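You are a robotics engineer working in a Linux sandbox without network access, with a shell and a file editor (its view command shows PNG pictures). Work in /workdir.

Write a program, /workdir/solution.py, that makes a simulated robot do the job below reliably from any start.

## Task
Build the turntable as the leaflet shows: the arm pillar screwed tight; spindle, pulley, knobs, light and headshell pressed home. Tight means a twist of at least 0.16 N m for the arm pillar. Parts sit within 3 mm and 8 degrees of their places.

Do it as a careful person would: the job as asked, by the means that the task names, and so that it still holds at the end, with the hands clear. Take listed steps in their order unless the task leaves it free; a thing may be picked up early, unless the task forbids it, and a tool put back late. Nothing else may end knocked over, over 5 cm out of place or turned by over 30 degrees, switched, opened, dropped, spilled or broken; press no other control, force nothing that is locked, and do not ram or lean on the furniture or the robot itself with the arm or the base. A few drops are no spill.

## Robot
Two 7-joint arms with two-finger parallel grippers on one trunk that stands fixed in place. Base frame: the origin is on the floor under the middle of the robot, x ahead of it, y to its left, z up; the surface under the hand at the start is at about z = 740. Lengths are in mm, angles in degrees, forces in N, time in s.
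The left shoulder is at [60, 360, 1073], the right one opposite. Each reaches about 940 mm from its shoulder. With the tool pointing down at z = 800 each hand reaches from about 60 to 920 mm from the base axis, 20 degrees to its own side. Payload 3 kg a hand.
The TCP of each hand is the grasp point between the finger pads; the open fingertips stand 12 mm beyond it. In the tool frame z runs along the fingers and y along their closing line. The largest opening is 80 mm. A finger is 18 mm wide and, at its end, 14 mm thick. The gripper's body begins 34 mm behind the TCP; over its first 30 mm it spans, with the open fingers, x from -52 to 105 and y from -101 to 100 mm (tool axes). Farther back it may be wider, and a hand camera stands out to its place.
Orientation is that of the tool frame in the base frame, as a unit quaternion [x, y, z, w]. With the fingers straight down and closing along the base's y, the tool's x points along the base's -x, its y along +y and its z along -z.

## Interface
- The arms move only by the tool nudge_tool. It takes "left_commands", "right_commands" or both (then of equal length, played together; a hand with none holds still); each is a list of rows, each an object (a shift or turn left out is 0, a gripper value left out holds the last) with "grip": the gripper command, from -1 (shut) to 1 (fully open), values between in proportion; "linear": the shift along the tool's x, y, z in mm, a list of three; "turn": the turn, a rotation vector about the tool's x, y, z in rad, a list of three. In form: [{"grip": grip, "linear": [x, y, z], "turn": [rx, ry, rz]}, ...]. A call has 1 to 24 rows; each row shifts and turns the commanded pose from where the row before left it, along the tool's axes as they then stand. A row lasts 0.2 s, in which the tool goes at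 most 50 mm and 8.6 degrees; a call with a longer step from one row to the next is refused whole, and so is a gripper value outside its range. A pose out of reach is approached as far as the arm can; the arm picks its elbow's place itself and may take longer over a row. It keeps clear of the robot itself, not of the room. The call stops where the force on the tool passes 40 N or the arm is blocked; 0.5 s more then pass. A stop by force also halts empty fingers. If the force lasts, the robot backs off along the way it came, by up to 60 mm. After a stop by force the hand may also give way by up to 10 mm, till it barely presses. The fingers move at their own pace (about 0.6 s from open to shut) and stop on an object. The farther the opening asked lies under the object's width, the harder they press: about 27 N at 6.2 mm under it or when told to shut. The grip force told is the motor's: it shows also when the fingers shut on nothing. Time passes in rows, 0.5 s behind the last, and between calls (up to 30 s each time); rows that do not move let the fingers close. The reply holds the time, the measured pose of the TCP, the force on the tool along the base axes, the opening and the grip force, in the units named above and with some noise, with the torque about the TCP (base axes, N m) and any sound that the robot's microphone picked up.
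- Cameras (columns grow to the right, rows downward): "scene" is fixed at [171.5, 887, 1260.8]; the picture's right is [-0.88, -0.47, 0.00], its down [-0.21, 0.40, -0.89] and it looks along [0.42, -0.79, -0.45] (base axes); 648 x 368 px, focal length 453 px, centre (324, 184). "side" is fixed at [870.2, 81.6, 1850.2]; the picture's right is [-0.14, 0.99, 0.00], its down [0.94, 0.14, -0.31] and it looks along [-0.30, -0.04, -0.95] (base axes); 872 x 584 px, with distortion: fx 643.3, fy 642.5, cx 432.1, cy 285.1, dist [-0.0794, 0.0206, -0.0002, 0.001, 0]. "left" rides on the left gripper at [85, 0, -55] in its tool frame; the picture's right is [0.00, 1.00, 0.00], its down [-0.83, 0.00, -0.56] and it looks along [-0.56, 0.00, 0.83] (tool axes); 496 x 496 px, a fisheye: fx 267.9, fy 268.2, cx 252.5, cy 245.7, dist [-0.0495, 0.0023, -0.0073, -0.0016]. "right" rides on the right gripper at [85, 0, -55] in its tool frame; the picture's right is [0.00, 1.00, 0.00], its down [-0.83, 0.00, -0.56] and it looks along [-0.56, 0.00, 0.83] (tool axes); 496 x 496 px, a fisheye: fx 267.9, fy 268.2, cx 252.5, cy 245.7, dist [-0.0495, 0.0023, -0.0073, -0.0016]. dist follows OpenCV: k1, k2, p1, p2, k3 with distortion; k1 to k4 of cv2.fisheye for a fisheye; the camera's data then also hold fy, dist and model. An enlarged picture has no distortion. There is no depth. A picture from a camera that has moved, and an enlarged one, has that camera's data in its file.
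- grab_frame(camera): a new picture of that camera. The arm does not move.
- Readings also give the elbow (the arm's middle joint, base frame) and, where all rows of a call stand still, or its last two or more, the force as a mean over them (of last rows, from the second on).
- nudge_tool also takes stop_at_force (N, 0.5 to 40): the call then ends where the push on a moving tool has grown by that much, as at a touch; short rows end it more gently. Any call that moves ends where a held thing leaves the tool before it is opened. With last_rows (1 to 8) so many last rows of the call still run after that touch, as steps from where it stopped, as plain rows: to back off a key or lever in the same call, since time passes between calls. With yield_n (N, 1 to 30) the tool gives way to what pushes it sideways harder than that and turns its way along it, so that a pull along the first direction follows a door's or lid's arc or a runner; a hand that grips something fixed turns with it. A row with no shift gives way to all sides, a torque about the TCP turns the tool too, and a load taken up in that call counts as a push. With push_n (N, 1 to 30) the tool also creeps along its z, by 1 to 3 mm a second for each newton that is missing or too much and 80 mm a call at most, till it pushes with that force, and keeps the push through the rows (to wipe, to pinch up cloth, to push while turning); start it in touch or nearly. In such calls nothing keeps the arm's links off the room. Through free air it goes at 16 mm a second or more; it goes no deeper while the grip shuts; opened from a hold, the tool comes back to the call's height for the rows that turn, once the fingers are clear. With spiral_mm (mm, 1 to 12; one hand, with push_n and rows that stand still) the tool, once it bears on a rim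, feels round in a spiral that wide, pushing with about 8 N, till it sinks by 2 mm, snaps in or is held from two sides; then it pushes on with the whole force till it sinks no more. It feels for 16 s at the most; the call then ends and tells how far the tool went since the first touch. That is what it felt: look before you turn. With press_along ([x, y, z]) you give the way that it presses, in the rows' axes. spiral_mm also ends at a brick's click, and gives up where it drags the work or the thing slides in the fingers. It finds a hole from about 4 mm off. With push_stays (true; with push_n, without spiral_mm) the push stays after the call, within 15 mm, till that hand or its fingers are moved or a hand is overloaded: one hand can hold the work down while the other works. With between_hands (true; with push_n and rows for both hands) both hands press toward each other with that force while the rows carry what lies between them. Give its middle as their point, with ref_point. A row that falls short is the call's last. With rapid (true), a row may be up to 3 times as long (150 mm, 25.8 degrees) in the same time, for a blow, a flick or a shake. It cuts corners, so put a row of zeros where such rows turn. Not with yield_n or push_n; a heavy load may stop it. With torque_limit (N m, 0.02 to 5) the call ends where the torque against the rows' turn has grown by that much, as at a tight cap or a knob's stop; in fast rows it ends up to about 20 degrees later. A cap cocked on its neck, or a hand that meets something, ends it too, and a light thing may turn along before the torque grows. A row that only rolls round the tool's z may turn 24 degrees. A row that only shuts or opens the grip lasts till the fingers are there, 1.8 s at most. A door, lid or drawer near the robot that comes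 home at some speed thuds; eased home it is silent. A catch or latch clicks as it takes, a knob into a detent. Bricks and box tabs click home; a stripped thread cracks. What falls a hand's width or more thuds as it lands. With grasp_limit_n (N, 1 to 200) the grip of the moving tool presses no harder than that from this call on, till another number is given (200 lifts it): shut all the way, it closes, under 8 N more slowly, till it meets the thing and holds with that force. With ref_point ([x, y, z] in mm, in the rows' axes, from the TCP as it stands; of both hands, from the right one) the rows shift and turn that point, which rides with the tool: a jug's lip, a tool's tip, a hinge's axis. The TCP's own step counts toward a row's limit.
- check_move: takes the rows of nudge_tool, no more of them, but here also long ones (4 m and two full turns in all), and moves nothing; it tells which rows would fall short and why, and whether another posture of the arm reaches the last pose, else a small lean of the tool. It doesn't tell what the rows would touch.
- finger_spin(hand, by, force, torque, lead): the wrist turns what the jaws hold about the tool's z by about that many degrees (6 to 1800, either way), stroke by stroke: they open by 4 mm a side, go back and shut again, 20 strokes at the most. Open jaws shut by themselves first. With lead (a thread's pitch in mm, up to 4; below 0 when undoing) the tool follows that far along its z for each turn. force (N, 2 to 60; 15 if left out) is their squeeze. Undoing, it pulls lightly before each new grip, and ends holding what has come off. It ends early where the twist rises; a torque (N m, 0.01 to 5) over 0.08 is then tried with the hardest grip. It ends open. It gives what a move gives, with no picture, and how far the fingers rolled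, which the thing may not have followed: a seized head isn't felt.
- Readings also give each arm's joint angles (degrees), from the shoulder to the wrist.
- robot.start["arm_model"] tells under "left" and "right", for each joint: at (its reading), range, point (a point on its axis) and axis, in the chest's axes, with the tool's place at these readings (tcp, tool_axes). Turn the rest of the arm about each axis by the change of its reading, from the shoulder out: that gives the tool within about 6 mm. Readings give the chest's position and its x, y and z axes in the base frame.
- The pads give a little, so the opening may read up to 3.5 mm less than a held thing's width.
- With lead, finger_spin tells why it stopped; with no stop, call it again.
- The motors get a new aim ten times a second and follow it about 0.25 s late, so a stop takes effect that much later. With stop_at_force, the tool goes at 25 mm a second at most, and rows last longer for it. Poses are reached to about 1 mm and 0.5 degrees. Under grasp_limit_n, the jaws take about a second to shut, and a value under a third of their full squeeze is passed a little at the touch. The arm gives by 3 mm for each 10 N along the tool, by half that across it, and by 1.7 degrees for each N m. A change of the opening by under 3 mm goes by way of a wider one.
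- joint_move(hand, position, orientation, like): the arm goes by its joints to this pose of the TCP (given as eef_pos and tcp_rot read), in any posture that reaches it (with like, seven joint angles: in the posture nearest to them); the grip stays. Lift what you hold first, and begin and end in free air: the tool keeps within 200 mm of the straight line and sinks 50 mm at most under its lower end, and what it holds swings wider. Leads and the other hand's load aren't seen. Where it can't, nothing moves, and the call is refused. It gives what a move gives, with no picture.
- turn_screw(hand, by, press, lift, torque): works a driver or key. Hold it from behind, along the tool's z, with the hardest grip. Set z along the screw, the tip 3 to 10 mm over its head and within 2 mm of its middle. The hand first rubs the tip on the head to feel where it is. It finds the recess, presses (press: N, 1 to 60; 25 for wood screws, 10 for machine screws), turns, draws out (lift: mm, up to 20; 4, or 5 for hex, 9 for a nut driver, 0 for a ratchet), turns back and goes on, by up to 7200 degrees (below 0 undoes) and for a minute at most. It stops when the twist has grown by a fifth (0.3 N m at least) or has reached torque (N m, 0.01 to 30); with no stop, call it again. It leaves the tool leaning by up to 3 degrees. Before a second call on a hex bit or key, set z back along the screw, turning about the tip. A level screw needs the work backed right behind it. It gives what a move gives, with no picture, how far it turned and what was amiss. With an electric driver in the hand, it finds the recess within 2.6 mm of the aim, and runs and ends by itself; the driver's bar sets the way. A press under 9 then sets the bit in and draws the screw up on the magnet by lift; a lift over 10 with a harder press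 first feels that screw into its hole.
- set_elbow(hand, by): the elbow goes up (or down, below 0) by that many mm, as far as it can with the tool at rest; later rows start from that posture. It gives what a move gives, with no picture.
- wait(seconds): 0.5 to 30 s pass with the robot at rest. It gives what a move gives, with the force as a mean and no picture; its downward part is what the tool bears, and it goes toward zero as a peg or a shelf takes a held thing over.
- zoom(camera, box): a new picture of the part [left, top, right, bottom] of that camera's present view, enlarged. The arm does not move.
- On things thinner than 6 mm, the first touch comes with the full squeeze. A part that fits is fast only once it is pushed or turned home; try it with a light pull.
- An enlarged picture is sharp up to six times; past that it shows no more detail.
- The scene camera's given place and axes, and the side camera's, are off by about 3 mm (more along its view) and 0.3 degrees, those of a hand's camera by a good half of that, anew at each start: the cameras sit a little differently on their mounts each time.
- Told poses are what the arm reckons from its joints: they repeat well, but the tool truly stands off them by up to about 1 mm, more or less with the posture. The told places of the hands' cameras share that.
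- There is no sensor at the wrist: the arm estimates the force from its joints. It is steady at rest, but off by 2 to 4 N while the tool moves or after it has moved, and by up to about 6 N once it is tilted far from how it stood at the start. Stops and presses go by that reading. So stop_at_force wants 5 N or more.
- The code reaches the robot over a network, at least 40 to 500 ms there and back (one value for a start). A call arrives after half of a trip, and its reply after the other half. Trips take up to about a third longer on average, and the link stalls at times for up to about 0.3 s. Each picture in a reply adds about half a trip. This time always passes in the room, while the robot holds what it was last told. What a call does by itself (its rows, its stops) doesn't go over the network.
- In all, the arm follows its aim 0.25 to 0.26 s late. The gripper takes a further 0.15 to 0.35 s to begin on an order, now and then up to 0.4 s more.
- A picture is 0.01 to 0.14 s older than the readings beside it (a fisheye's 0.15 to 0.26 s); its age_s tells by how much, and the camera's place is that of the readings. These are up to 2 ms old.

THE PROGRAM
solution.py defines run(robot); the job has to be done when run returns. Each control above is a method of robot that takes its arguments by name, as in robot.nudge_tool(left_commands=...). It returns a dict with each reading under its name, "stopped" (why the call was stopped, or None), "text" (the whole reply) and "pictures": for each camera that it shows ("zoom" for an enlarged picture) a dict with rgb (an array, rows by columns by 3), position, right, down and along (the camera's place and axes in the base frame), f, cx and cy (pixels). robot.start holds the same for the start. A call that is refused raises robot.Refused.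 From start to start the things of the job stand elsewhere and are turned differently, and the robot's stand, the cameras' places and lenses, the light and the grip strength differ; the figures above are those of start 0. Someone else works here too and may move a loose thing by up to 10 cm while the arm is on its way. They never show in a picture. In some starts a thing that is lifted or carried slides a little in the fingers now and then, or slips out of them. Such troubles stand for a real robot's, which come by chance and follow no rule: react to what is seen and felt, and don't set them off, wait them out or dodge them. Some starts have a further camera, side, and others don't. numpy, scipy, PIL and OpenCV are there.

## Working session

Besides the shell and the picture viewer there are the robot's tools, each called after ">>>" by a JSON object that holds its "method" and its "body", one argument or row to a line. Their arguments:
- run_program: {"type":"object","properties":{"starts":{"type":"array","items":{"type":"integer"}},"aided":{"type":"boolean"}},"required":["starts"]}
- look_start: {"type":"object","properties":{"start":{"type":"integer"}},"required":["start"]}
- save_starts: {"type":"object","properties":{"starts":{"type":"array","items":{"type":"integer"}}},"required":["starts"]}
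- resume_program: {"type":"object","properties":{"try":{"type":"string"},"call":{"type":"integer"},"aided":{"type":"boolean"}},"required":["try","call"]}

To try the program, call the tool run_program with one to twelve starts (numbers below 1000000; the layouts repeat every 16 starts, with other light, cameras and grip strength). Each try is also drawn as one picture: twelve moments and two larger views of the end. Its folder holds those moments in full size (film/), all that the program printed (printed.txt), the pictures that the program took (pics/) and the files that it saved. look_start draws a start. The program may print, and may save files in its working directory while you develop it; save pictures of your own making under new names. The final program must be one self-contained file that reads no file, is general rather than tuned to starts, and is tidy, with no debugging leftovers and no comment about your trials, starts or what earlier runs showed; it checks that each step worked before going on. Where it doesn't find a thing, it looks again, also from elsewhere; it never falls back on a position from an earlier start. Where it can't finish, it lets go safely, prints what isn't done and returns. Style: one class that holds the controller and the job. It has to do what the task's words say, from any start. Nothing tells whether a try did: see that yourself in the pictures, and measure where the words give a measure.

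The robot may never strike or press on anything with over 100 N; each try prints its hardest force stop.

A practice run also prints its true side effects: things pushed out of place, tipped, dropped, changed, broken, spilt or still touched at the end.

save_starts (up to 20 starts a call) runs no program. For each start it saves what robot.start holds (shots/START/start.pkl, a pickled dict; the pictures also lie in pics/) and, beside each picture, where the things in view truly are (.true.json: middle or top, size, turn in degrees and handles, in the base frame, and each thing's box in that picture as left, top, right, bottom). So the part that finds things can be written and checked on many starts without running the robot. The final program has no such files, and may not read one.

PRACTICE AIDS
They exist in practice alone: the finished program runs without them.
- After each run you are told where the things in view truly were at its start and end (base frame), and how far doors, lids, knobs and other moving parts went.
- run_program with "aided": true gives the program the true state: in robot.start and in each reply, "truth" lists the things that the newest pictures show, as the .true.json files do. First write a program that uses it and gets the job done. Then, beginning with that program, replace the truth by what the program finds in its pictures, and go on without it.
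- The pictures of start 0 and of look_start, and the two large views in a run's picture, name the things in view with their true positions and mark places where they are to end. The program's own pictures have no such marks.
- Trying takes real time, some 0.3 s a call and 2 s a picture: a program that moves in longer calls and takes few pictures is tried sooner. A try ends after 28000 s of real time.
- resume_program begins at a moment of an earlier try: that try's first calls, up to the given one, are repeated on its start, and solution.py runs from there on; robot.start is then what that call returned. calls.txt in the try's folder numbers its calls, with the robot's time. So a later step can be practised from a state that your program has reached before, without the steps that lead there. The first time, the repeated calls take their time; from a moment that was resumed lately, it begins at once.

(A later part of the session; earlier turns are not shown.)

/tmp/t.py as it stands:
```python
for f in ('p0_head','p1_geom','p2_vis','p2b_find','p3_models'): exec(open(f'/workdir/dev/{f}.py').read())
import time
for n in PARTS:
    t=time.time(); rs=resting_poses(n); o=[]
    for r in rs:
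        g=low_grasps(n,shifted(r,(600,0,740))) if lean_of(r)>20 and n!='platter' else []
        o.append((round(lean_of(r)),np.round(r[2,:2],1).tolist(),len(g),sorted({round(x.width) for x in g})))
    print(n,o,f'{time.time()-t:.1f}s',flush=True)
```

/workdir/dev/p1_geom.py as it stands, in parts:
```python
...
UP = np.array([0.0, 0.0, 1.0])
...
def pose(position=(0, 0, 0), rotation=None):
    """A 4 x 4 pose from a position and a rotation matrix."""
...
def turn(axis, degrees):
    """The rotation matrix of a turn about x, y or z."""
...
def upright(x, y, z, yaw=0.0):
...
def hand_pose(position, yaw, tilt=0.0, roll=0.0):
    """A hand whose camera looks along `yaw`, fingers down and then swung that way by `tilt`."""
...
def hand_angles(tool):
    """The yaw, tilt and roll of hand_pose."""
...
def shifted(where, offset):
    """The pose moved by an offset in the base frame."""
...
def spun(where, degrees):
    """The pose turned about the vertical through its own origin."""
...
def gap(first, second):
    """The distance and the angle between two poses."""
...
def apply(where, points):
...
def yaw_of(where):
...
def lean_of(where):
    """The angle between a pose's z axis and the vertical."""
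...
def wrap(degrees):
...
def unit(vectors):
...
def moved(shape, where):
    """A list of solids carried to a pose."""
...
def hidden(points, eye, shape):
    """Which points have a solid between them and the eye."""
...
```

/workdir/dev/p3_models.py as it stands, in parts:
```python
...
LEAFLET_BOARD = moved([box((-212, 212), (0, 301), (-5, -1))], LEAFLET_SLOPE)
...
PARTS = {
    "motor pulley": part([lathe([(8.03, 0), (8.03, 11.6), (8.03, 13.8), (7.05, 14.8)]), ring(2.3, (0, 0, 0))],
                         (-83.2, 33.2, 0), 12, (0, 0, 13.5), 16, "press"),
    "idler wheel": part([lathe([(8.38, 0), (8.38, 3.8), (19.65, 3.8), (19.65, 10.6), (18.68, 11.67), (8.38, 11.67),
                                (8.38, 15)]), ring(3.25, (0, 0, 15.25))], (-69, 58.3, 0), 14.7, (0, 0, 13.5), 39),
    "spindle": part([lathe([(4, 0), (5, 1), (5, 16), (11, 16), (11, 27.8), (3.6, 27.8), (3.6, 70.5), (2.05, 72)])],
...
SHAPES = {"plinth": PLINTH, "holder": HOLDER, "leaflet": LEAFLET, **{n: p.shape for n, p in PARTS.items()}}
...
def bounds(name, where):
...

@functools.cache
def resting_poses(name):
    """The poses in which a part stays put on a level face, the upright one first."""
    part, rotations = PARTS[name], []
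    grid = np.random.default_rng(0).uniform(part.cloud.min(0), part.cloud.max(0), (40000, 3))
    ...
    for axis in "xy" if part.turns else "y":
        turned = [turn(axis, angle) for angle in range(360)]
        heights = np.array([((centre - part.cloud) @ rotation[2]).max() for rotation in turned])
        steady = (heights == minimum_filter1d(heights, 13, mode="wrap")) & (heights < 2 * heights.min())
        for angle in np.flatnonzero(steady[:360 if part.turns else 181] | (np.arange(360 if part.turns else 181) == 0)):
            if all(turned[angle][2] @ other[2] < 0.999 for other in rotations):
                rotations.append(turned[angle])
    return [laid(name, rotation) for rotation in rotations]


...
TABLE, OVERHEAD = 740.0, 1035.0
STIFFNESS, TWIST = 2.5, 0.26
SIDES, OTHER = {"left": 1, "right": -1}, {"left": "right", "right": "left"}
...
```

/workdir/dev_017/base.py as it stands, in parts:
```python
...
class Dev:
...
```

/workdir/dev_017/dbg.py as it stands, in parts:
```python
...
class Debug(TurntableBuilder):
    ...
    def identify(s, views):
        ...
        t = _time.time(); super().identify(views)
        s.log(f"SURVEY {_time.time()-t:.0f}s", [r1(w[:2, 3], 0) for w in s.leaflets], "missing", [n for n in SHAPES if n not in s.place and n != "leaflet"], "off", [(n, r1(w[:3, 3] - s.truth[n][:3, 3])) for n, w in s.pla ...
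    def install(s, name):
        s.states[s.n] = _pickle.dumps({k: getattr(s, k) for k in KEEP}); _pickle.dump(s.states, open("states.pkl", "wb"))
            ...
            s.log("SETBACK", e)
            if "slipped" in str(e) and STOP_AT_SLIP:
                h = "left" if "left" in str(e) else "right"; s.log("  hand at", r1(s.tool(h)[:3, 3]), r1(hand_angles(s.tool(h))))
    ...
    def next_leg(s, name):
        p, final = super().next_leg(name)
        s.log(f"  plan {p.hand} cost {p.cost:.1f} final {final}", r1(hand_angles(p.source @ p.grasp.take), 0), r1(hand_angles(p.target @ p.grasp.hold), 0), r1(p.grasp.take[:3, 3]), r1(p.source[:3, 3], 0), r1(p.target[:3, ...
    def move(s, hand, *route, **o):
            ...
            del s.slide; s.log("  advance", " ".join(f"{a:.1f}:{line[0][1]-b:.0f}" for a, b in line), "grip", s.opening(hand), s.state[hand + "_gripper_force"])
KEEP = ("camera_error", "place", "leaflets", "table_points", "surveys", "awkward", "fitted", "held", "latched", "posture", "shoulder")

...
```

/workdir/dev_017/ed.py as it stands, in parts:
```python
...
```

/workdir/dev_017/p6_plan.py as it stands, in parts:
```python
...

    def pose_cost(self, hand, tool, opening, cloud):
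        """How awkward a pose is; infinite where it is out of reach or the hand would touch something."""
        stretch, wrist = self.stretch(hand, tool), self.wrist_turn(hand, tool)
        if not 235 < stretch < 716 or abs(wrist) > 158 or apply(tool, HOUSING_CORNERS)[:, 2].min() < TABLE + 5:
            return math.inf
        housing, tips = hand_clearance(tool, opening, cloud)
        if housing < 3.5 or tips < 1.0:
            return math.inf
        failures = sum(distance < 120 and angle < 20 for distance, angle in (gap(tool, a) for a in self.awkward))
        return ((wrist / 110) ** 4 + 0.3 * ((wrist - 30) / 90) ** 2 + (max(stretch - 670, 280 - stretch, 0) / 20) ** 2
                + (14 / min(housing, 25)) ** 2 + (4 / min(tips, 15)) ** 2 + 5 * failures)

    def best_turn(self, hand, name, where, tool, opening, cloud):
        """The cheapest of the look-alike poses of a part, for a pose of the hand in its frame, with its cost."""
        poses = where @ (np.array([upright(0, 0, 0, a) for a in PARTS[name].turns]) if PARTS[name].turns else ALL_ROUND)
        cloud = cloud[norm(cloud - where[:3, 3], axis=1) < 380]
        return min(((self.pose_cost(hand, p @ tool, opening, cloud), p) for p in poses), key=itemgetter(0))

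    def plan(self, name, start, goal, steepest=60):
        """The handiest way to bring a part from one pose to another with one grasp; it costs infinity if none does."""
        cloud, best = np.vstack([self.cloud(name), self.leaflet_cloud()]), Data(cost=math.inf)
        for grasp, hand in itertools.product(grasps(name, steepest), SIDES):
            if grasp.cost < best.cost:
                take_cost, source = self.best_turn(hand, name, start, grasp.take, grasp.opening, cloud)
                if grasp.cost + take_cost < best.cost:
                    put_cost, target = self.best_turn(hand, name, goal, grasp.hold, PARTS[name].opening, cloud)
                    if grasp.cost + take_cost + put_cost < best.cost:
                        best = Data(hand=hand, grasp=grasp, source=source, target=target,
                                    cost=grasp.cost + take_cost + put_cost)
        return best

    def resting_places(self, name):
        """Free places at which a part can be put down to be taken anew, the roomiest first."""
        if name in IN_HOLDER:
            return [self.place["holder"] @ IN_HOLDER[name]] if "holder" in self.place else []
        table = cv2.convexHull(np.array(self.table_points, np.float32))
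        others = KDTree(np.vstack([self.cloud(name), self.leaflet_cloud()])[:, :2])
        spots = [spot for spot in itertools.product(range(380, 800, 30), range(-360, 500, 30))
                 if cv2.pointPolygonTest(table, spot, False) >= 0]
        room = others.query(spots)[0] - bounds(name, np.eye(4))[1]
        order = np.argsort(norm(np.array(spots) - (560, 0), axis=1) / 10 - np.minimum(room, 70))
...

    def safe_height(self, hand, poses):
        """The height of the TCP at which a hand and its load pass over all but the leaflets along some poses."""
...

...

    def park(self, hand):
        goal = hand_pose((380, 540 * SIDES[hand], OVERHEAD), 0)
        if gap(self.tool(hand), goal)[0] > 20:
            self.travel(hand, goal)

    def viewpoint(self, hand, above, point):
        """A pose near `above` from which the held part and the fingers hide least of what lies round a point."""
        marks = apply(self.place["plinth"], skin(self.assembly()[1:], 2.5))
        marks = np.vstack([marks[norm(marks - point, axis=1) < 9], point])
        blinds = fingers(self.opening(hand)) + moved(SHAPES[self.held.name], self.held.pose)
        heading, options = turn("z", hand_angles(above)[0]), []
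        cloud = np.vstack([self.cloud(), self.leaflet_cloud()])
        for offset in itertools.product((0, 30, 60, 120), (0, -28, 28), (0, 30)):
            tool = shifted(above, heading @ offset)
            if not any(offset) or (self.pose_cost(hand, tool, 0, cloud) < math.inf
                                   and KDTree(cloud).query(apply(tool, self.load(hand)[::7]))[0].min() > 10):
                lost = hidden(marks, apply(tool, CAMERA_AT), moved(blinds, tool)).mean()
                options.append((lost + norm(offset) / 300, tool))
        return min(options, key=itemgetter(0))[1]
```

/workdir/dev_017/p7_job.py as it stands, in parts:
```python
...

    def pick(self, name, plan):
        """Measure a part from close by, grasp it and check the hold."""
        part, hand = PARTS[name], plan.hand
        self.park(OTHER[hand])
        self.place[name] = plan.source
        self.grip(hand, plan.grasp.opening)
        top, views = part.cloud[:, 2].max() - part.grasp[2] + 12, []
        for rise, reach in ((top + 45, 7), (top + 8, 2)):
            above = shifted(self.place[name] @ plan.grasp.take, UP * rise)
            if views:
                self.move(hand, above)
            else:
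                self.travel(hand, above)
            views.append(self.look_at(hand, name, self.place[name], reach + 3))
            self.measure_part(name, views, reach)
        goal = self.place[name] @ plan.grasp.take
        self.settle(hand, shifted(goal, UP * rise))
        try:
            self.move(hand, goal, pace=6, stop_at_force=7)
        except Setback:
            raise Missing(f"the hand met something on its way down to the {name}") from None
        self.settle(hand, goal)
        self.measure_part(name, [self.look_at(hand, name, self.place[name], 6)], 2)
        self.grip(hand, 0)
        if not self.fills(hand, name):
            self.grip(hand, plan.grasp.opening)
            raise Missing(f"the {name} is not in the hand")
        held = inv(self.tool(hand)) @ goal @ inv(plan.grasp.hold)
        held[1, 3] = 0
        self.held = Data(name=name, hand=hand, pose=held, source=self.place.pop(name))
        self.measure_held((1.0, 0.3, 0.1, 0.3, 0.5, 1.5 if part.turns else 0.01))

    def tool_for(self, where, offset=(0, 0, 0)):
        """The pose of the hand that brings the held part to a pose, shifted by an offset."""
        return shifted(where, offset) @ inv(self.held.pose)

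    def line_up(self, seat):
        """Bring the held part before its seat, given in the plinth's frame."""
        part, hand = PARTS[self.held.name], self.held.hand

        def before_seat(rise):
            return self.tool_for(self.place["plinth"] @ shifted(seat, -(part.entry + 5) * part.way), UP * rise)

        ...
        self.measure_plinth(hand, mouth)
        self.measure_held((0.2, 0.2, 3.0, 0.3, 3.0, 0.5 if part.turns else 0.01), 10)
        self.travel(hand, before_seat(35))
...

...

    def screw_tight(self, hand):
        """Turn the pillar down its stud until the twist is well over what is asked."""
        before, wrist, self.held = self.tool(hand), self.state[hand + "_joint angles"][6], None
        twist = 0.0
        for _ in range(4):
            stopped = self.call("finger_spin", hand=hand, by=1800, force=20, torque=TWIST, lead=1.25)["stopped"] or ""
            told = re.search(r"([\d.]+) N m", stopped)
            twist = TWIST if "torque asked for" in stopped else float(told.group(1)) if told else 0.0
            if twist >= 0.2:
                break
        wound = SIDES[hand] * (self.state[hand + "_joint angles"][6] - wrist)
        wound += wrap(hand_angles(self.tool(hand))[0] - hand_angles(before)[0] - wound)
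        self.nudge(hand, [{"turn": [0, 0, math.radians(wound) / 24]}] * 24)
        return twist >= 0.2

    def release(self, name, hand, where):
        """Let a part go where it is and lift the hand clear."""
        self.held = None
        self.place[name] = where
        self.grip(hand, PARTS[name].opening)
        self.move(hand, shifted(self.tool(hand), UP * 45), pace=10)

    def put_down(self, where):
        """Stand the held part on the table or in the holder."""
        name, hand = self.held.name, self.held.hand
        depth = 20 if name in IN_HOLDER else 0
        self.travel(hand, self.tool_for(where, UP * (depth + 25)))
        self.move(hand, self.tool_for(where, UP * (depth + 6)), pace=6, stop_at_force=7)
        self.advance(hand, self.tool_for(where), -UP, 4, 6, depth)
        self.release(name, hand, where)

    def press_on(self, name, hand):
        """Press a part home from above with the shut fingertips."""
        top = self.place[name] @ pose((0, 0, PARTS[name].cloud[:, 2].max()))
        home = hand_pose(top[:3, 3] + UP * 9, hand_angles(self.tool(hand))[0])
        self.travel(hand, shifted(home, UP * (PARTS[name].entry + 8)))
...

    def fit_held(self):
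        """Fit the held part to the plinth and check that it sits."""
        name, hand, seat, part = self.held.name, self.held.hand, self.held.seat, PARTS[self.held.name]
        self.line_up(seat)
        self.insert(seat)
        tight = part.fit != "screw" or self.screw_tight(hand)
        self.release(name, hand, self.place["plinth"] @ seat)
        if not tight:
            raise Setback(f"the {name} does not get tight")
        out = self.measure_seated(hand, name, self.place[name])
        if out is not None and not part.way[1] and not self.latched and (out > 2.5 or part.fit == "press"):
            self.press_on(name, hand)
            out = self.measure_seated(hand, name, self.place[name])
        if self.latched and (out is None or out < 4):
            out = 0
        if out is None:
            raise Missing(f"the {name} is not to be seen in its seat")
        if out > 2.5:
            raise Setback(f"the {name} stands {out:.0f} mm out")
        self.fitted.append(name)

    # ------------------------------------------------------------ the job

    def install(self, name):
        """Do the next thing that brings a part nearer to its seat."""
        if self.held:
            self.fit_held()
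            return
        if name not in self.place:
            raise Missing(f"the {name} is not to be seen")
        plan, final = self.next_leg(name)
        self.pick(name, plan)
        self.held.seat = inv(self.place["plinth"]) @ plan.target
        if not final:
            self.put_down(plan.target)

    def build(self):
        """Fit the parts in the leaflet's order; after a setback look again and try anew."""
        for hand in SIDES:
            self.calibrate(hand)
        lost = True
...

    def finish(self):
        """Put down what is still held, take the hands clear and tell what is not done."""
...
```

```bash
cd /workdir; cat > /tmp/e3.py <<'E'
exec(open('/workdir/dev/ed.py').read())
between('p3_models','        turned = [turn(axis, angle) for angle in range(360)]','    return [laid(','''        turned = [turn(axis, angle) for angle in range(360)]
        heights = np.array([((centre - part.cloud) @ rotation[2]).max() for rotation in turned])
        steady = (heights == minimum_filter1d(heights, 25, mode="wrap")) & (heights < 2.4 * heights.min())
        rotations += [turned[angle] for angle in np.flatnonzero(steady) if (part.turns or angle <= 180)
                      and all(turned[angle][2] @ other[2] < 0.998 for other in rotations)]
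''')
sub('p3_models','part, rotations = PARTS[name], []','part, rotations = PARTS[name], [np.eye(3)]')
between('p6_plan','    def pose_cost','    def safe_height','''    def pose_cost(self, hand, tool, opening, cloud):
        """How awkward a pose is; infinite where it is out of reach or the hand would touch something."""
        if apply(tool, HOUSING_CORNERS)[:, 2].min() < TABLE + 5 or apply(tool, FINGERTIPS)[:, 2].min() < TABLE - 2:
            return math.inf
        stretch, wrist = self.stretch(hand, tool), self.wrist_turn(hand, tool)
        if not 235 < stretch < 716 or abs(wrist) > 158:
            return math.inf
        housing, tips = hand_clearance(tool, opening, cloud)
        if housing < 3.5 or tips < 1.0:
            return math.inf
        failures = sum(distance < 120 and angle < 20 for distance, angle in (gap(tool, a) for a in self.awkward))
        return ((wrist / 110) ** 4 + 0.3 * ((wrist - 30) / 90) ** 2 + (max(stretch - 670, 280 - stretch, 0) / 20) ** 2
                + (14 / min(housing, 25)) ** 2 + (4 / min(tips, 15)) ** 2 + 5 * failures)

    def plan(self, name, start, goals, holds):
        """The handiest way to bring a part to one of some poses with one grasp; it costs infinity if there is none."""
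        cloud, best = np.vstack([self.cloud(name), self.leaflet_cloud()]), Data(cost=math.inf)
        starts = look_alikes(name, start)
        at_start, at_goal = (cloud[norm(cloud - where[:3, 3], axis=1) < 380] for where in (start, goals[0]))
        for grasp, hand in itertools.product(holds, SIDES):
            if grasp.cost < best.cost:
                take, source = min(((self.pose_cost(hand, p @ grasp.take, grasp.opening, at_start), p)
                                    for p in starts), key=itemgetter(0))
                if grasp.cost + take < best.cost:
                    put, target = min(((self.pose_cost(hand, p @ grasp.hold, letting_go(name, grasp), at_goal), p)
                                       for p in goals), key=itemgetter(0))
                    if grasp.cost + take + put < best.cost:
                        best = Data(hand=hand, grasp=grasp, source=source, target=target, cost=grasp.cost + take + put)
        return best

    def free_spots(self, name):
        """Free places on the table at which a part can be put down to be taken anew, the handiest first."""
        table = cv2.convexHull(np.array(self.table_points, np.float32))
        others = KDTree(np.vstack([self.cloud(name), self.leaflet_cloud()])[:, :2])
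        spots = np.array([spot for spot in itertools.product(range(380, 800, 20), range(-400, 520, 20))
                          if cv2.pointPolygonTest(table, spot, True) >= -20])
        room = others.query(spots)[0] - bounds(name, np.eye(4))[1]
        merit = np.minimum(room, 110) - norm(spots - (560, 0), axis=1) / 10
        chosen = []
        for spot in spots[np.argsort(-merit)][room[np.argsort(-merit)] > 25]:
            if all(norm(spot - other) > 70 for other in chosen):
                chosen.append(spot)
        return [upright(*spot, TABLE) for spot in chosen[:6]]

    def next_leg(self, name):
        """The plan that takes a part to its seat, or else to a place from which it can go on; and which of the two."""
        part, start = PARTS[name], self.place[name]
        seats = look_alikes(name, self.place["plinth"] @ part.seat)
        if lean_of(start) > 20:
            return self.righting_leg(name, seats)
        best, final = self.plan(name, start, seats, grasps(name, 0 if part.fit == "screw" else 60)), True
        if best.cost > (60 if name in SLENDER else 20) and not self.near_seat(name, start):
            least = best.cost - 8
            yaws = range(0, 360 // len(part.turns), 45) if part.turns else (0,)
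            spots = [spun(spot, yaw) for spot in self.free_spots(name) for yaw in yaws]
            onward = [(self.plan(name, spot, seats, grasps(name, 0)).cost, spot) for spot in spots]
            for cost, spot in sorted(onward, key=itemgetter(0))[:6]:
                leg = self.plan(name, start, look_alikes(name, spot), grasps(name, 60)) if cost < least else best
                if leg.cost + cost < least:
                    best, least, final = leg, leg.cost + cost, False
        return best, final

    def righting_leg(self, name, seats):
        """For a toppled part: a slender one goes straight to its seat, a squat one is tipped up on the table.

        Where there is no room for that, it is first laid on a free spot with its foot away from the robot.
        """
        start = self.place[name]
        holds, lean, spots = low_grasps(name, start), lean_of(start), self.free_spots(name)
        axis = unit(np.cross(start[2, :3], UP)) if lying(start) else np.array([0.0, 1.0, 0.0])
        best = self.plan(name, start, seats, holds) if name in SLENDER else Data(cost=math.inf)
        if best.cost < 80:
            return best, True
        for spot, swing in itertools.product(spots[:3], () if name in SLENDER else (80, 72, 64)):
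            tipped = laid(name, Rotation.from_rotvec(axis * max(lean - swing, 0), degrees=True).as_matrix())
            best = self.plan(name, start, [spun(spot, yaw) @ tipped for yaw in range(0, 360, 20)], holds)
            if best.cost < 25:
                return best, False
        foot = math.degrees(math.atan2(-start[1, 2], -start[0, 2]))
        goals = [[spot @ laid(name, turn("z", yaw - foot) @ start[:3, :3]) for yaw in (0, -30, 30)] for spot in spots
                 if norm(spot[:2, 3] - start[:2, 3]) > 60]
        return min((self.plan(name, start, poses, holds[::3]) for poses in goals[:3]),
                   key=lambda leg: leg.cost, default=best), False

    def near_seat(self, name, where):
        """Whether a part at a pose is already on its way into its seat."""
        part = PARTS[name]
        off = apply(inv(self.place["plinth"]), where[:3, 3]) - part.seat[:3, 3]
        return -part.entry + 2 < off @ part.way < 4 and norm(np.cross(off, part.way)) < 3.5

    def standpoints(self, point, distance):
        """A hand and two poses from which its camera sees a point from different sides."""
        cloud, options = np.vstack([self.cloud(), self.leaflet_cloud()]), []
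        blinds = self.solids() + [solid for where in self.leaflets for solid in moved(LEAFLET_BOARD, where)]
        for hand, yaw, tilt, far in itertools.product(SIDES, range(0, 360, 20), (-20, 0, 15), (0, 50)):
            tool = hand_pose(point, yaw, tilt) @ pose(-CAMERA_AT - (distance + far) * CAMERA_ALONG)
            covered = hidden(point[None] + UP * 3, apply(tool, CAMERA_AT), blinds)[0]
            cost = self.pose_cost(hand, tool @ pose((0, 0, 15)), 80, cloud) + 20 * covered + abs(tilt) / 10 + far / 10
            options.append((cost, hand, yaw, tool))
        cost, hand, yaw, first = min(options, key=itemgetter(0))
        if cost == math.inf:
            raise Setback("a spot cannot be looked at")
        others = [(cost + 10 * (abs(wrap(way - yaw)) < 70), tool) for cost, side, way, tool in options if side == hand]
        return hand, [first, min(others, key=itemgetter(0))[1]]

''')
between('p6_plan','    def park','    def viewpoint','''    def park(self, hand):
        """Take a hand out of the way, and bring an empty arm's elbow back up."""
        goal = hand_pose((380, 540 * SIDES[hand], OVERHEAD), 0)
        try:
            if max(gap(self.tool(hand), goal)) > 20:
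                self.travel(hand, goal)
        finally:
            if self.askew(hand) and not self.holds(hand) and self.tool(hand)[2, 3] > OVERHEAD - 20:
                self.call("joint_move", hand=hand, position=goal[:3, 3].tolist(), like=list(self.posture[hand]),
                          orientation=Rotation.from_matrix(goal[:3, :3]).as_quat().tolist())

    def make_ready(self, hand):
        """Give a hand room to work."""
        self.park(OTHER[hand])
        if self.askew(hand) and not self.holds(hand):
            self.park(hand)

''')
sub('p3_models','@functools.cache\ndef grasps','''def letting_go(name, grasp):
    """The opening at which a hand comes clear of a part."""
    return max(PARTS[name].opening, grasp.width + 10)


@functools.cache
def grasps''')
between('p7_job','    def pick(','    def tool_for','''    def pick(self, name, plan):
        """Measure a part from close by, grasp it and check the hold."""
        part, hand, grasp = PARTS[name], plan.hand, plan.grasp
        self.make_ready(hand)
        self.place[name] = plan.source
        self.grip(hand, grasp.opening)
        tips = apply(plan.source @ grasp.take, FINGERTIPS)
        top, views = apply(plan.source, part.cloud)[:, 2].max() - tips[:, 2].min(), []
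        for rise, reach in ((top + 45, 7), (top + 8, 2)):
            above = shifted(self.place[name] @ grasp.take, UP * rise)
            if views:
                self.move(hand, above)
            else:
                self.travel(hand, above)
            views.append(self.look_at(hand, name, self.place[name], reach + 3))
            self.measure_part(name, views, reach)
        goal = self.place[name] @ grasp.take
        self.settle(hand, shifted(goal, UP * rise))
        try:
            self.move(hand, goal, pace=6, stop_at_force=7)
        except Setback:
            raise Missing(f"the hand met something on its way down to the {name}") from None
        self.settle(hand, goal)
        self.measure_part(name, [self.look_at(hand, name, self.place[name], 6)], 2)
        self.grip(hand, 0)
        if not self.fills(hand, grasp.width):
            self.grip(hand, grasp.opening)
            raise Missing(f"the {name} is not in the hand")
        off = inv(self.tool(hand)) @ goal
        off[1, 3] = 0
        self.held = Data(name=name, hand=hand, pose=off @ inv(grasp.hold), width=grasp.width, tries=0,
                         opening=letting_go(name, grasp), source=self.place.pop(name))
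        self.measure_held((1.0, 0.3, 0.1, 0.3, 0.5, 1.5 if part.turns else 0.01))

''')
between('p7_job','    def screw_tight','    def press_on','''    def screw_tight(self, hand):
        """Turn the pillar down its stud; returns whether the twist came to well over what is asked."""
        before, wrist, twist = self.tool(hand), self.state[hand + "_joint angles"][6], 0.0
        for _ in range(4):
            stopped = self.call("finger_spin", hand=hand, by=1800, force=20, torque=TWIST, lead=1.25)["stopped"] or ""
            told = re.search(r"([\\d.]+) N m", stopped)
            twist = TWIST if "torque asked for" in stopped else float(told.group(1)) if told else 0.0
            if twist >= 0.2:
                break
        wound = SIDES[hand] * (self.state[hand + "_joint angles"][6] - wrist)
        wound += wrap(hand_angles(self.tool(hand))[0] - hand_angles(before)[0] - wound)
        self.nudge(hand, [{"turn": [0, 0, math.radians(wound) / 24]}] * 24)
        return twist >= 0.2

    def release(self, where):
        """Let the held part go where it is and lift the hand clear; returns False for a pillar that is not tight."""
        held, self.held = self.held, None
        self.place[held.name], self.last_known[held.name] = where, where[:3, 3]
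        tight = True
        if PARTS[held.name].fit == "screw" and self.near_seat(held.name, where):
            tight = self.screw_tight(held.hand)
        self.grip(held.hand, held.opening)
        self.move(held.hand, shifted(self.tool(held.hand), UP * 45), pace=10)
        return tight

    def put_down(self, where):
        """Set the held part down, away from its seat."""
        hand = self.held.hand
        self.travel(hand, self.tool_for(where, UP * 30))
        self.measure_held(SLIDING, 10)
        self.move(hand, self.tool_for(where, UP * 16), pace=6, stop_at_force=7)
        self.advance(hand, self.tool_for(where), -UP, 4, 6)
        self.release(where)

''')
between('p7_job','    def fit_held','    def finish','''    def fit_held(self):
        """Fit the held part to the plinth and check that it sits."""
        name, hand, seat, part = self.held.name, self.held.hand, self.held.seat, PARTS[self.held.name]
        if not self.near_seat(name, self.in_hand()):
            self.line_up(seat)
        self.insert(seat)
        if not self.release(self.place["plinth"] @ seat):
            raise Missing(f"the {name} does not get tight")
        out = self.measure_seated(hand, name, self.place[name])
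        if out is not None and not part.way[1] and not self.latched and (out > 2.5 or part.fit == "press"):
            self.press_on(name, hand)
            out = self.measure_seated(hand, name, self.place[name])
        if self.latched and (out is None or out < 4):
            out = 0
        if out is None or out > 2.5:
            raise Missing(f"the {name} does not sit in its seat")
        self.fitted.append(name)

    # ------------------------------------------------------------ the job

    def install(self, name):
        """Do the next thing that brings a part nearer to its seat."""
        if self.held:
            self.held.tries += 1
            if self.held.tries > 3:
                self.put_down(self.held.source)
            else:
                self.fit_held()
            return
        if name in self.doubtful:
            raise Missing(f"the {name} is not seen for certain")
        plan, final = self.next_leg(name)
        if plan.cost == math.inf:
            raise Missing(f"there is no way to take the {name} to its seat")
        self.pick(name, plan)
        self.held.seat = inv(self.place["plinth"]) @ plan.target
        if not final:
            self.held.tries = math.inf
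            self.put_down(plan.target)
            self.place.pop(name)
            self.believe(name, *self.inspect(name, bounds(name, plan.target)[0]))

    def build(self):
        """Fit the parts in the leaflet's order; after a setback look again and try anew."""
        for hand in SIDES:
            self.calibrate(hand)
        lost = True
        for name in PARTS:
            setbacks = 0
            for _ in range(20):
                try:
                    if lost:
                        views = self.survey()
                        if not self.held and (setbacks or name in self.doubtful):
                            self.locate(name, views)
                        lost = False
                    self.install(name)
                except Setback as setback:
                    print(f"Setback: {setback}.")
                    setbacks, lost = setbacks + 1, lost or isinstance(setback, Missing)
                if name in self.fitted or setbacks > 8:
                    break
            if name not in self.fitted:
                return

''')
sub('p7_job','self.measure_held((0.2, 0.2, 3.0, 0.3, 3.0, 0.5 if part.turns else 0.01), 10)','self.measure_held(SLIDING, 10)')
sub('p7_job','''        part, hand = PARTS[self.held.name], self.held.hand

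        def before''','''        part, hand = PARTS[self.held.name], self.held.hand

        def before''')
sub('p3_models','STIFFNESS, TWIST','SLIDING = (0.2, 0.2, 3.0, 0.3, 3.0, 0.3)\nSTIFFNESS, TWIST')
sub('dbg','KEEP = ("camera_error",','KEEP = ("doubtful", "last_known", "camera_error",')
sub('dbg','''        p, final = super().next_leg(name)
''','''        t = _time.time(); p, final = super().next_leg(name)
        if p.cost == math.inf: return p, final
        s.log(f"  {_time.time()-t:.0f}s lean {lean_of(p.source):.0f} -> {lean_of(p.target):.0f} width {p.grasp.width:.0f} open {p.grasp.opening:.0f}")
''')
sub('dbg','''    def install(s, name):''','''    def inspect(s, name, point):
        sc, w = super().inspect(name, point)
        s.log(f"  INSPECT {name} {r1(point,0)} -> {sc:.2f}", w is not None and (r1(bounds(name, w)[0]), round(lean_of(w))), {k: s.raw[name][k] for k in ("centre", "tilt", "yaw")} if name in s.raw else "")
        return sc, w
    def seek(s, name, views, low, high, count):
        t = _time.time(); r = super().seek(name, views, low, high, count)
        _pickle.dump(([{k: v for k, v in vars(v).items() if k != 'tensor'} for v in views] if count < 5 else s.surveys, name, low, high, s.raw.get(name), {k: getattr(s, k) for k in KEEP}), open(f"seek{s.n}.pkl", "wb"))
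        s.log(f"  SEEK {name} {_time.time()-t:.0f}s", [(round(sc, 2), r1(bounds(name, w)[0], 0), round(lean_of(w))) for sc, w in r[:4]], {k: s.raw[name][k] for k in ("centre", "tilt")} if name in s.raw else "")
        return r
    def install(s, name):''')
between('dbg','            if "slipped" in str(e) and STOP_AT_SLIP','            raise\n','')
sub('dbg','"missing", [n for n in SHAPES','"doubtful", sorted(s.doubtful - set(s.fitted)), "missing", [n for n in SHAPES')
E
python3 /tmp/e3.py && ./build.sh dev/dbg.py && python3 /tmp/t.py | cut -c1-200; cat dev/o3.py
```

```text
motor pulley [(0, [0.0, 0.0], 0, []), (90, [-1.0, 0.0], 328, [16]), (180, [-0.0, 0.0], 904, [16])] 0.7s
idler wheel [(0, [0.0, 0.0], 0, []), (180, [-0.0, 0.0], 725, [39])] 0.9s
spindle [(0, [0.0, 0.0], 0, []), (90, [-1.0, 0.0], 1444, [7, 10, 22])] 1.3s
stylus light [(0, [0.0, 0.0], 0, []), (90, [-1.0, 0.0], 800, [6, 14])] 0.7s
pitch knob [(0, [0.0, 0.0], 0, []), (90, [-1.0, 0.0], 493, [19]), (180, [-0.0, 0.0], 1232, [18, 19])] 1.1s
volume knob [(0, [0.0, 0.0], 0, []), (90, [-1.0, 0.0], 493, [19]), (180, [-0.0, 0.0], 1232, [18, 19])] 1.0s
arm pillar [(0, [0.0, 0.0], 0, []), (107, [-1.0, 0.0], 1172, [8, 18, 29, 30])] 1.2s
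arm rest [(0, [0.0, 0.0], 0, []), (93, [0.0, 1.0], 1318, [8, 10, 17, 18]), (93, [0.0, -1.0], 1318, [8, 10, 17, 18]), (90, [-1.0, 0.0], 1755, [4, 8, 10, 14]), (90, [1.0, 0.0], 1755, [4, 8, 10, 14])] 5.
platter [(0, [0.0, 0.0], 0, []), (180, [-0.0, 0.0], 0, [])] 0.0s
record weight [(0, [0.0, 0.0], 0, []), (117, [-0.9, 0.0], 834, [31, 45, 46]), (180, [-0.0, 0.0], 1453, [45, 46])] 3.1s
tonearm [(0, [0.0, 0.0], 0, []), (4, [0.0, 0.1], 0, []), (177, [0.0, 0.1], 2677, [8, 13, 24]), (90, [-1.0, 0.0], 1, [24]), (90, [1.0, 0.0], 1, [24])] 5.1s
headshell [(0, [0.0, 0.0], 0, []), (78, [0.0, 1.0], 693, [16, 18]), (176, [0.0, 0.1], 569, [6, 12, 16, 18, 29, 44, 45, 47]), (85, [-1.0, 0.0], 356, [29, 47]), (166, [-0.2, 0.0], 188, [29, 47]), (166, 
counterweight [(0, [0.0, 0.0], 0, []), (90, [0.0, 1.0], 858, [22]), (180, [0.0, 0.0], 1512, [18, 22]), (90, [0.0, -1.0], 858, [22]), (90, [-1.0, 0.0], 864, [18]), (90, [1.0, 0.0], 864, [18])] 3.2s
exec(open('/workdir/dev/off.py').read())
T=pickle.load(open('/workdir/truth16.pkl','rb'))
LEAF={0:(812,53,-88),2:(809,90,-93),4:(912,181,-90)}
def layout(s):
    b=fake(s)
    for t in T[s].values():
        n,w=true_pose(t)
        if n=='leaflet': b.leaflets=[w]
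        elif n: b.place[n]=w
    if s in LEAF: x,y,a=LEAF[s]; b.leaflets=[upright(x,y,740,a)]
    b.table_points=[w[:2,3] for w in b.place.values()]
    return b
if __name__=='__main__':
  for s in map(int,sys.argv[1:]):
    b=layout(s); out=[]; t0=time.time()
    for n in PARTS:
        if n not in b.place: out.append(n+' n/a'); continue
        for leg in range(3):
            try: p,final=b.next_leg(n)
            except Setback as e: out.append(n+' NONE'); break
            tilt=hand_angles(p.grasp.take)[1]
            if p.cost>10 or not final: out.append(f"{n} {p.hand[0]} c{p.cost:.0f} t{tilt:.0f} y{hand_angles(p.source@p.grasp.take)[0]:.0f} w{b.wrist_turn(p.hand,p.source@p.grasp.take):.0f} o{p.grasp.opening-PARTS[n].opening:.0f} s{b.stretch(p.hand,p.source@p.grasp.take):.0f}"+('' if final else f' relay {r1(p.target[:2,3],0)}'))
            b.place[n]=p.target
            if final: break
        b.fitted.append(n); b.set_plinth(b.place['plinth'])
    print(s,f"{time.time()-t0:.0f}s",len(b.leaflets),'; '.join(out),flush=True)
```

```bash
cd /workdir; sed -i 's/except Setback as e: out.append(n+. NONE.); break/except Setback as e: raise\n            if p.cost==math.inf: out.append(n+" NONE"); break/' dev/o3.py; cat > dev/o6.py <<'E'
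__name__='x'; exec(open('/workdir/dev/o3.py').read())
def settle(n,w):
    if lean_of(w)<40: return upright(*w[:2,3],TABLE,yaw_of(w))
    r=max(resting_poses(n),key=lambda r:(r[2,:3]@w[2,:3]) if PARTS[n].turns else -abs(lean_of(r)-lean_of(w)))
    yaw=math.degrees(math.atan2(w[1,2],w[0,2])-math.atan2(r[1,2],r[0,2])) if lying(r) else 0
    return upright(*bounds(n,w)[0][:2],TABLE,yaw)@r
for s in map(int,sys.argv[1:]):
    b=layout(s); rng=np.random.default_rng(s); out=[]
    for n in PARTS:
        src=b.place.pop(n); seat=b.place['plinth']@PARTS[n].seat
        if n not in('platter','tonearm','idler wheel'):
            ar=map_area([],*TABLE_AREA,2.5); g=b.ground(ar); k=int(bounds(n,np.eye(4))[1]/2.5)+2
            while 1:
                f=rng.uniform(); xy=src[:2,3]*f+seat[:2,3]*(1-f)+rng.normal(0,30,2); i,j=((xy-ar.corner)/2.5).astype(int); h=g[i,j]
                if h>0 and (g[i-k:i+k+1,j-k:j+k+1]==h).all(): break
            rs=resting_poses(n)[1:] if n!='counterweight' else [resting_poses(n)[1]]
            w=upright(*xy,h,rng.uniform(0,360))@rs[rng.integers(len(rs))]; b.place[n]=w; o=f'{n}@{h:.0f}:{lean_of(w):.0f}'; t=time.time()
            for leg in range(5):
                p,final=b.next_leg(n)
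                if p.cost==math.inf: o+=' NONE'; break
                o+=f' {p.hand[0]}{p.cost:.0f}({hand_angles(p.source@p.grasp.take)[1]:.0f},{hand_angles(p.target@p.grasp.hold)[1]:.0f})>'+('seat' if final else f'{lean_of(p.target):.0f}')
                if final: break
                b.place[n]=settle(n,p.target)
            else: o+=' LOOP'
            out.append(o+f' {time.time()-t:.0f}s')
        b.fitted.append(n); b.set_plinth(b.place['plinth'])
    print(s,'\n   '.join(out),flush=True)
E
export OMP_NUM_THREADS=1; (timeout 400 python3 dev/o6.py 0 1 > /tmp/a.out 2>&1 &); timeout 400 python3 dev/o6.py 2 3; sleep 20; cat /tmp/a.out
```

```text
2 motor pulley@784:90 l12(30,-50)>10 r1(-0,-0)>seat 1s
   spindle@740:90 r27(10,10)>90 r6(-10,-10)>90 r5(-0,-0)>90 r5(-0,-0)>90 r5(-0,-0)>90 LOOP 64s
   stylus light@784:90 l8(10,-80)>seat 11s
   pitch knob@740:180 l6(30,-50)>100 l9(30,-50)>10 l2(-0,-0)>seat 27s
   volume knob@740:90 l24(-0,-0)>90 l9(30,-50)>10 l1(-0,-0)>seat 20s
   arm pillar@740:107 l7(-50,30)>27 l1(-0,-0)>seat 3s
   arm rest@784:93 r5(-0,-0)>93 l12(-45,48)>seat 12s
   record weight@740:180 r6(25,-55)>100 l7(20,-60)>37 l1(-0,-0)>seat 19s
   headshell@740:166 NONE 9s
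   counterweight@740:90 r7(30,-50)>10 r1(-0,-0)>seat 3s
0 motor pulley@740:90 l10(30,-50)>10 r1(-0,-0)>seat 1s
   spindle@784:90 l11(30,-60)>seat 34s
   stylus light@740:90 l5(5,-85)>seat 2s
   pitch knob@740:180 l8(30,-50)>100 l8(20,-52)>18 r2(-0,-0)>seat 83s
   volume knob@784:90 r9(15,-49)>26 l1(-0,-0)>seat 6s
   arm pillar@740:107 r24(-0,-80)>27 r1(-0,-0)>seat 5s
   arm rest@740:90 r8(15,-75)>seat 5s
   record weight@740:180 r7(25,-55)>100 r7(20,-60)>37 r1(-0,-0)>seat 56s
   headshell@740:85 l15(30,-50)>5 r1(-0,-0)>seat 2s
   counterweight@760:90 r7(25,-55)>10 r1(-0,-0)>seat 2s
1 motor pulley@740:90 l17(15,-49)>26 l1(-0,-0)>seat 2s
   spindle@740:90 r23(5,-85)>seat 19s
   stylus light@784:90 r7(20,-70)>seat 5s
   pitch knob@740:90 l9(5,5)>90 l16(-50,30)>10 l2(-0,-0)>seat 11s
   volume knob@740:90 l11(-35,29)>26 l1(-0,-0)>seat 1s
   arm pillar@740:107 r16(30,-50)>27 l1(-0,-0)>seat 6s
   arm rest@740:93 NONE 9s
   record weight@740:117 NONE 5s
   headshell@740:85 NONE 13s
   counterweight@740:90 r6(30,-50)>10 l1(-0,-0)>seat 2s
```

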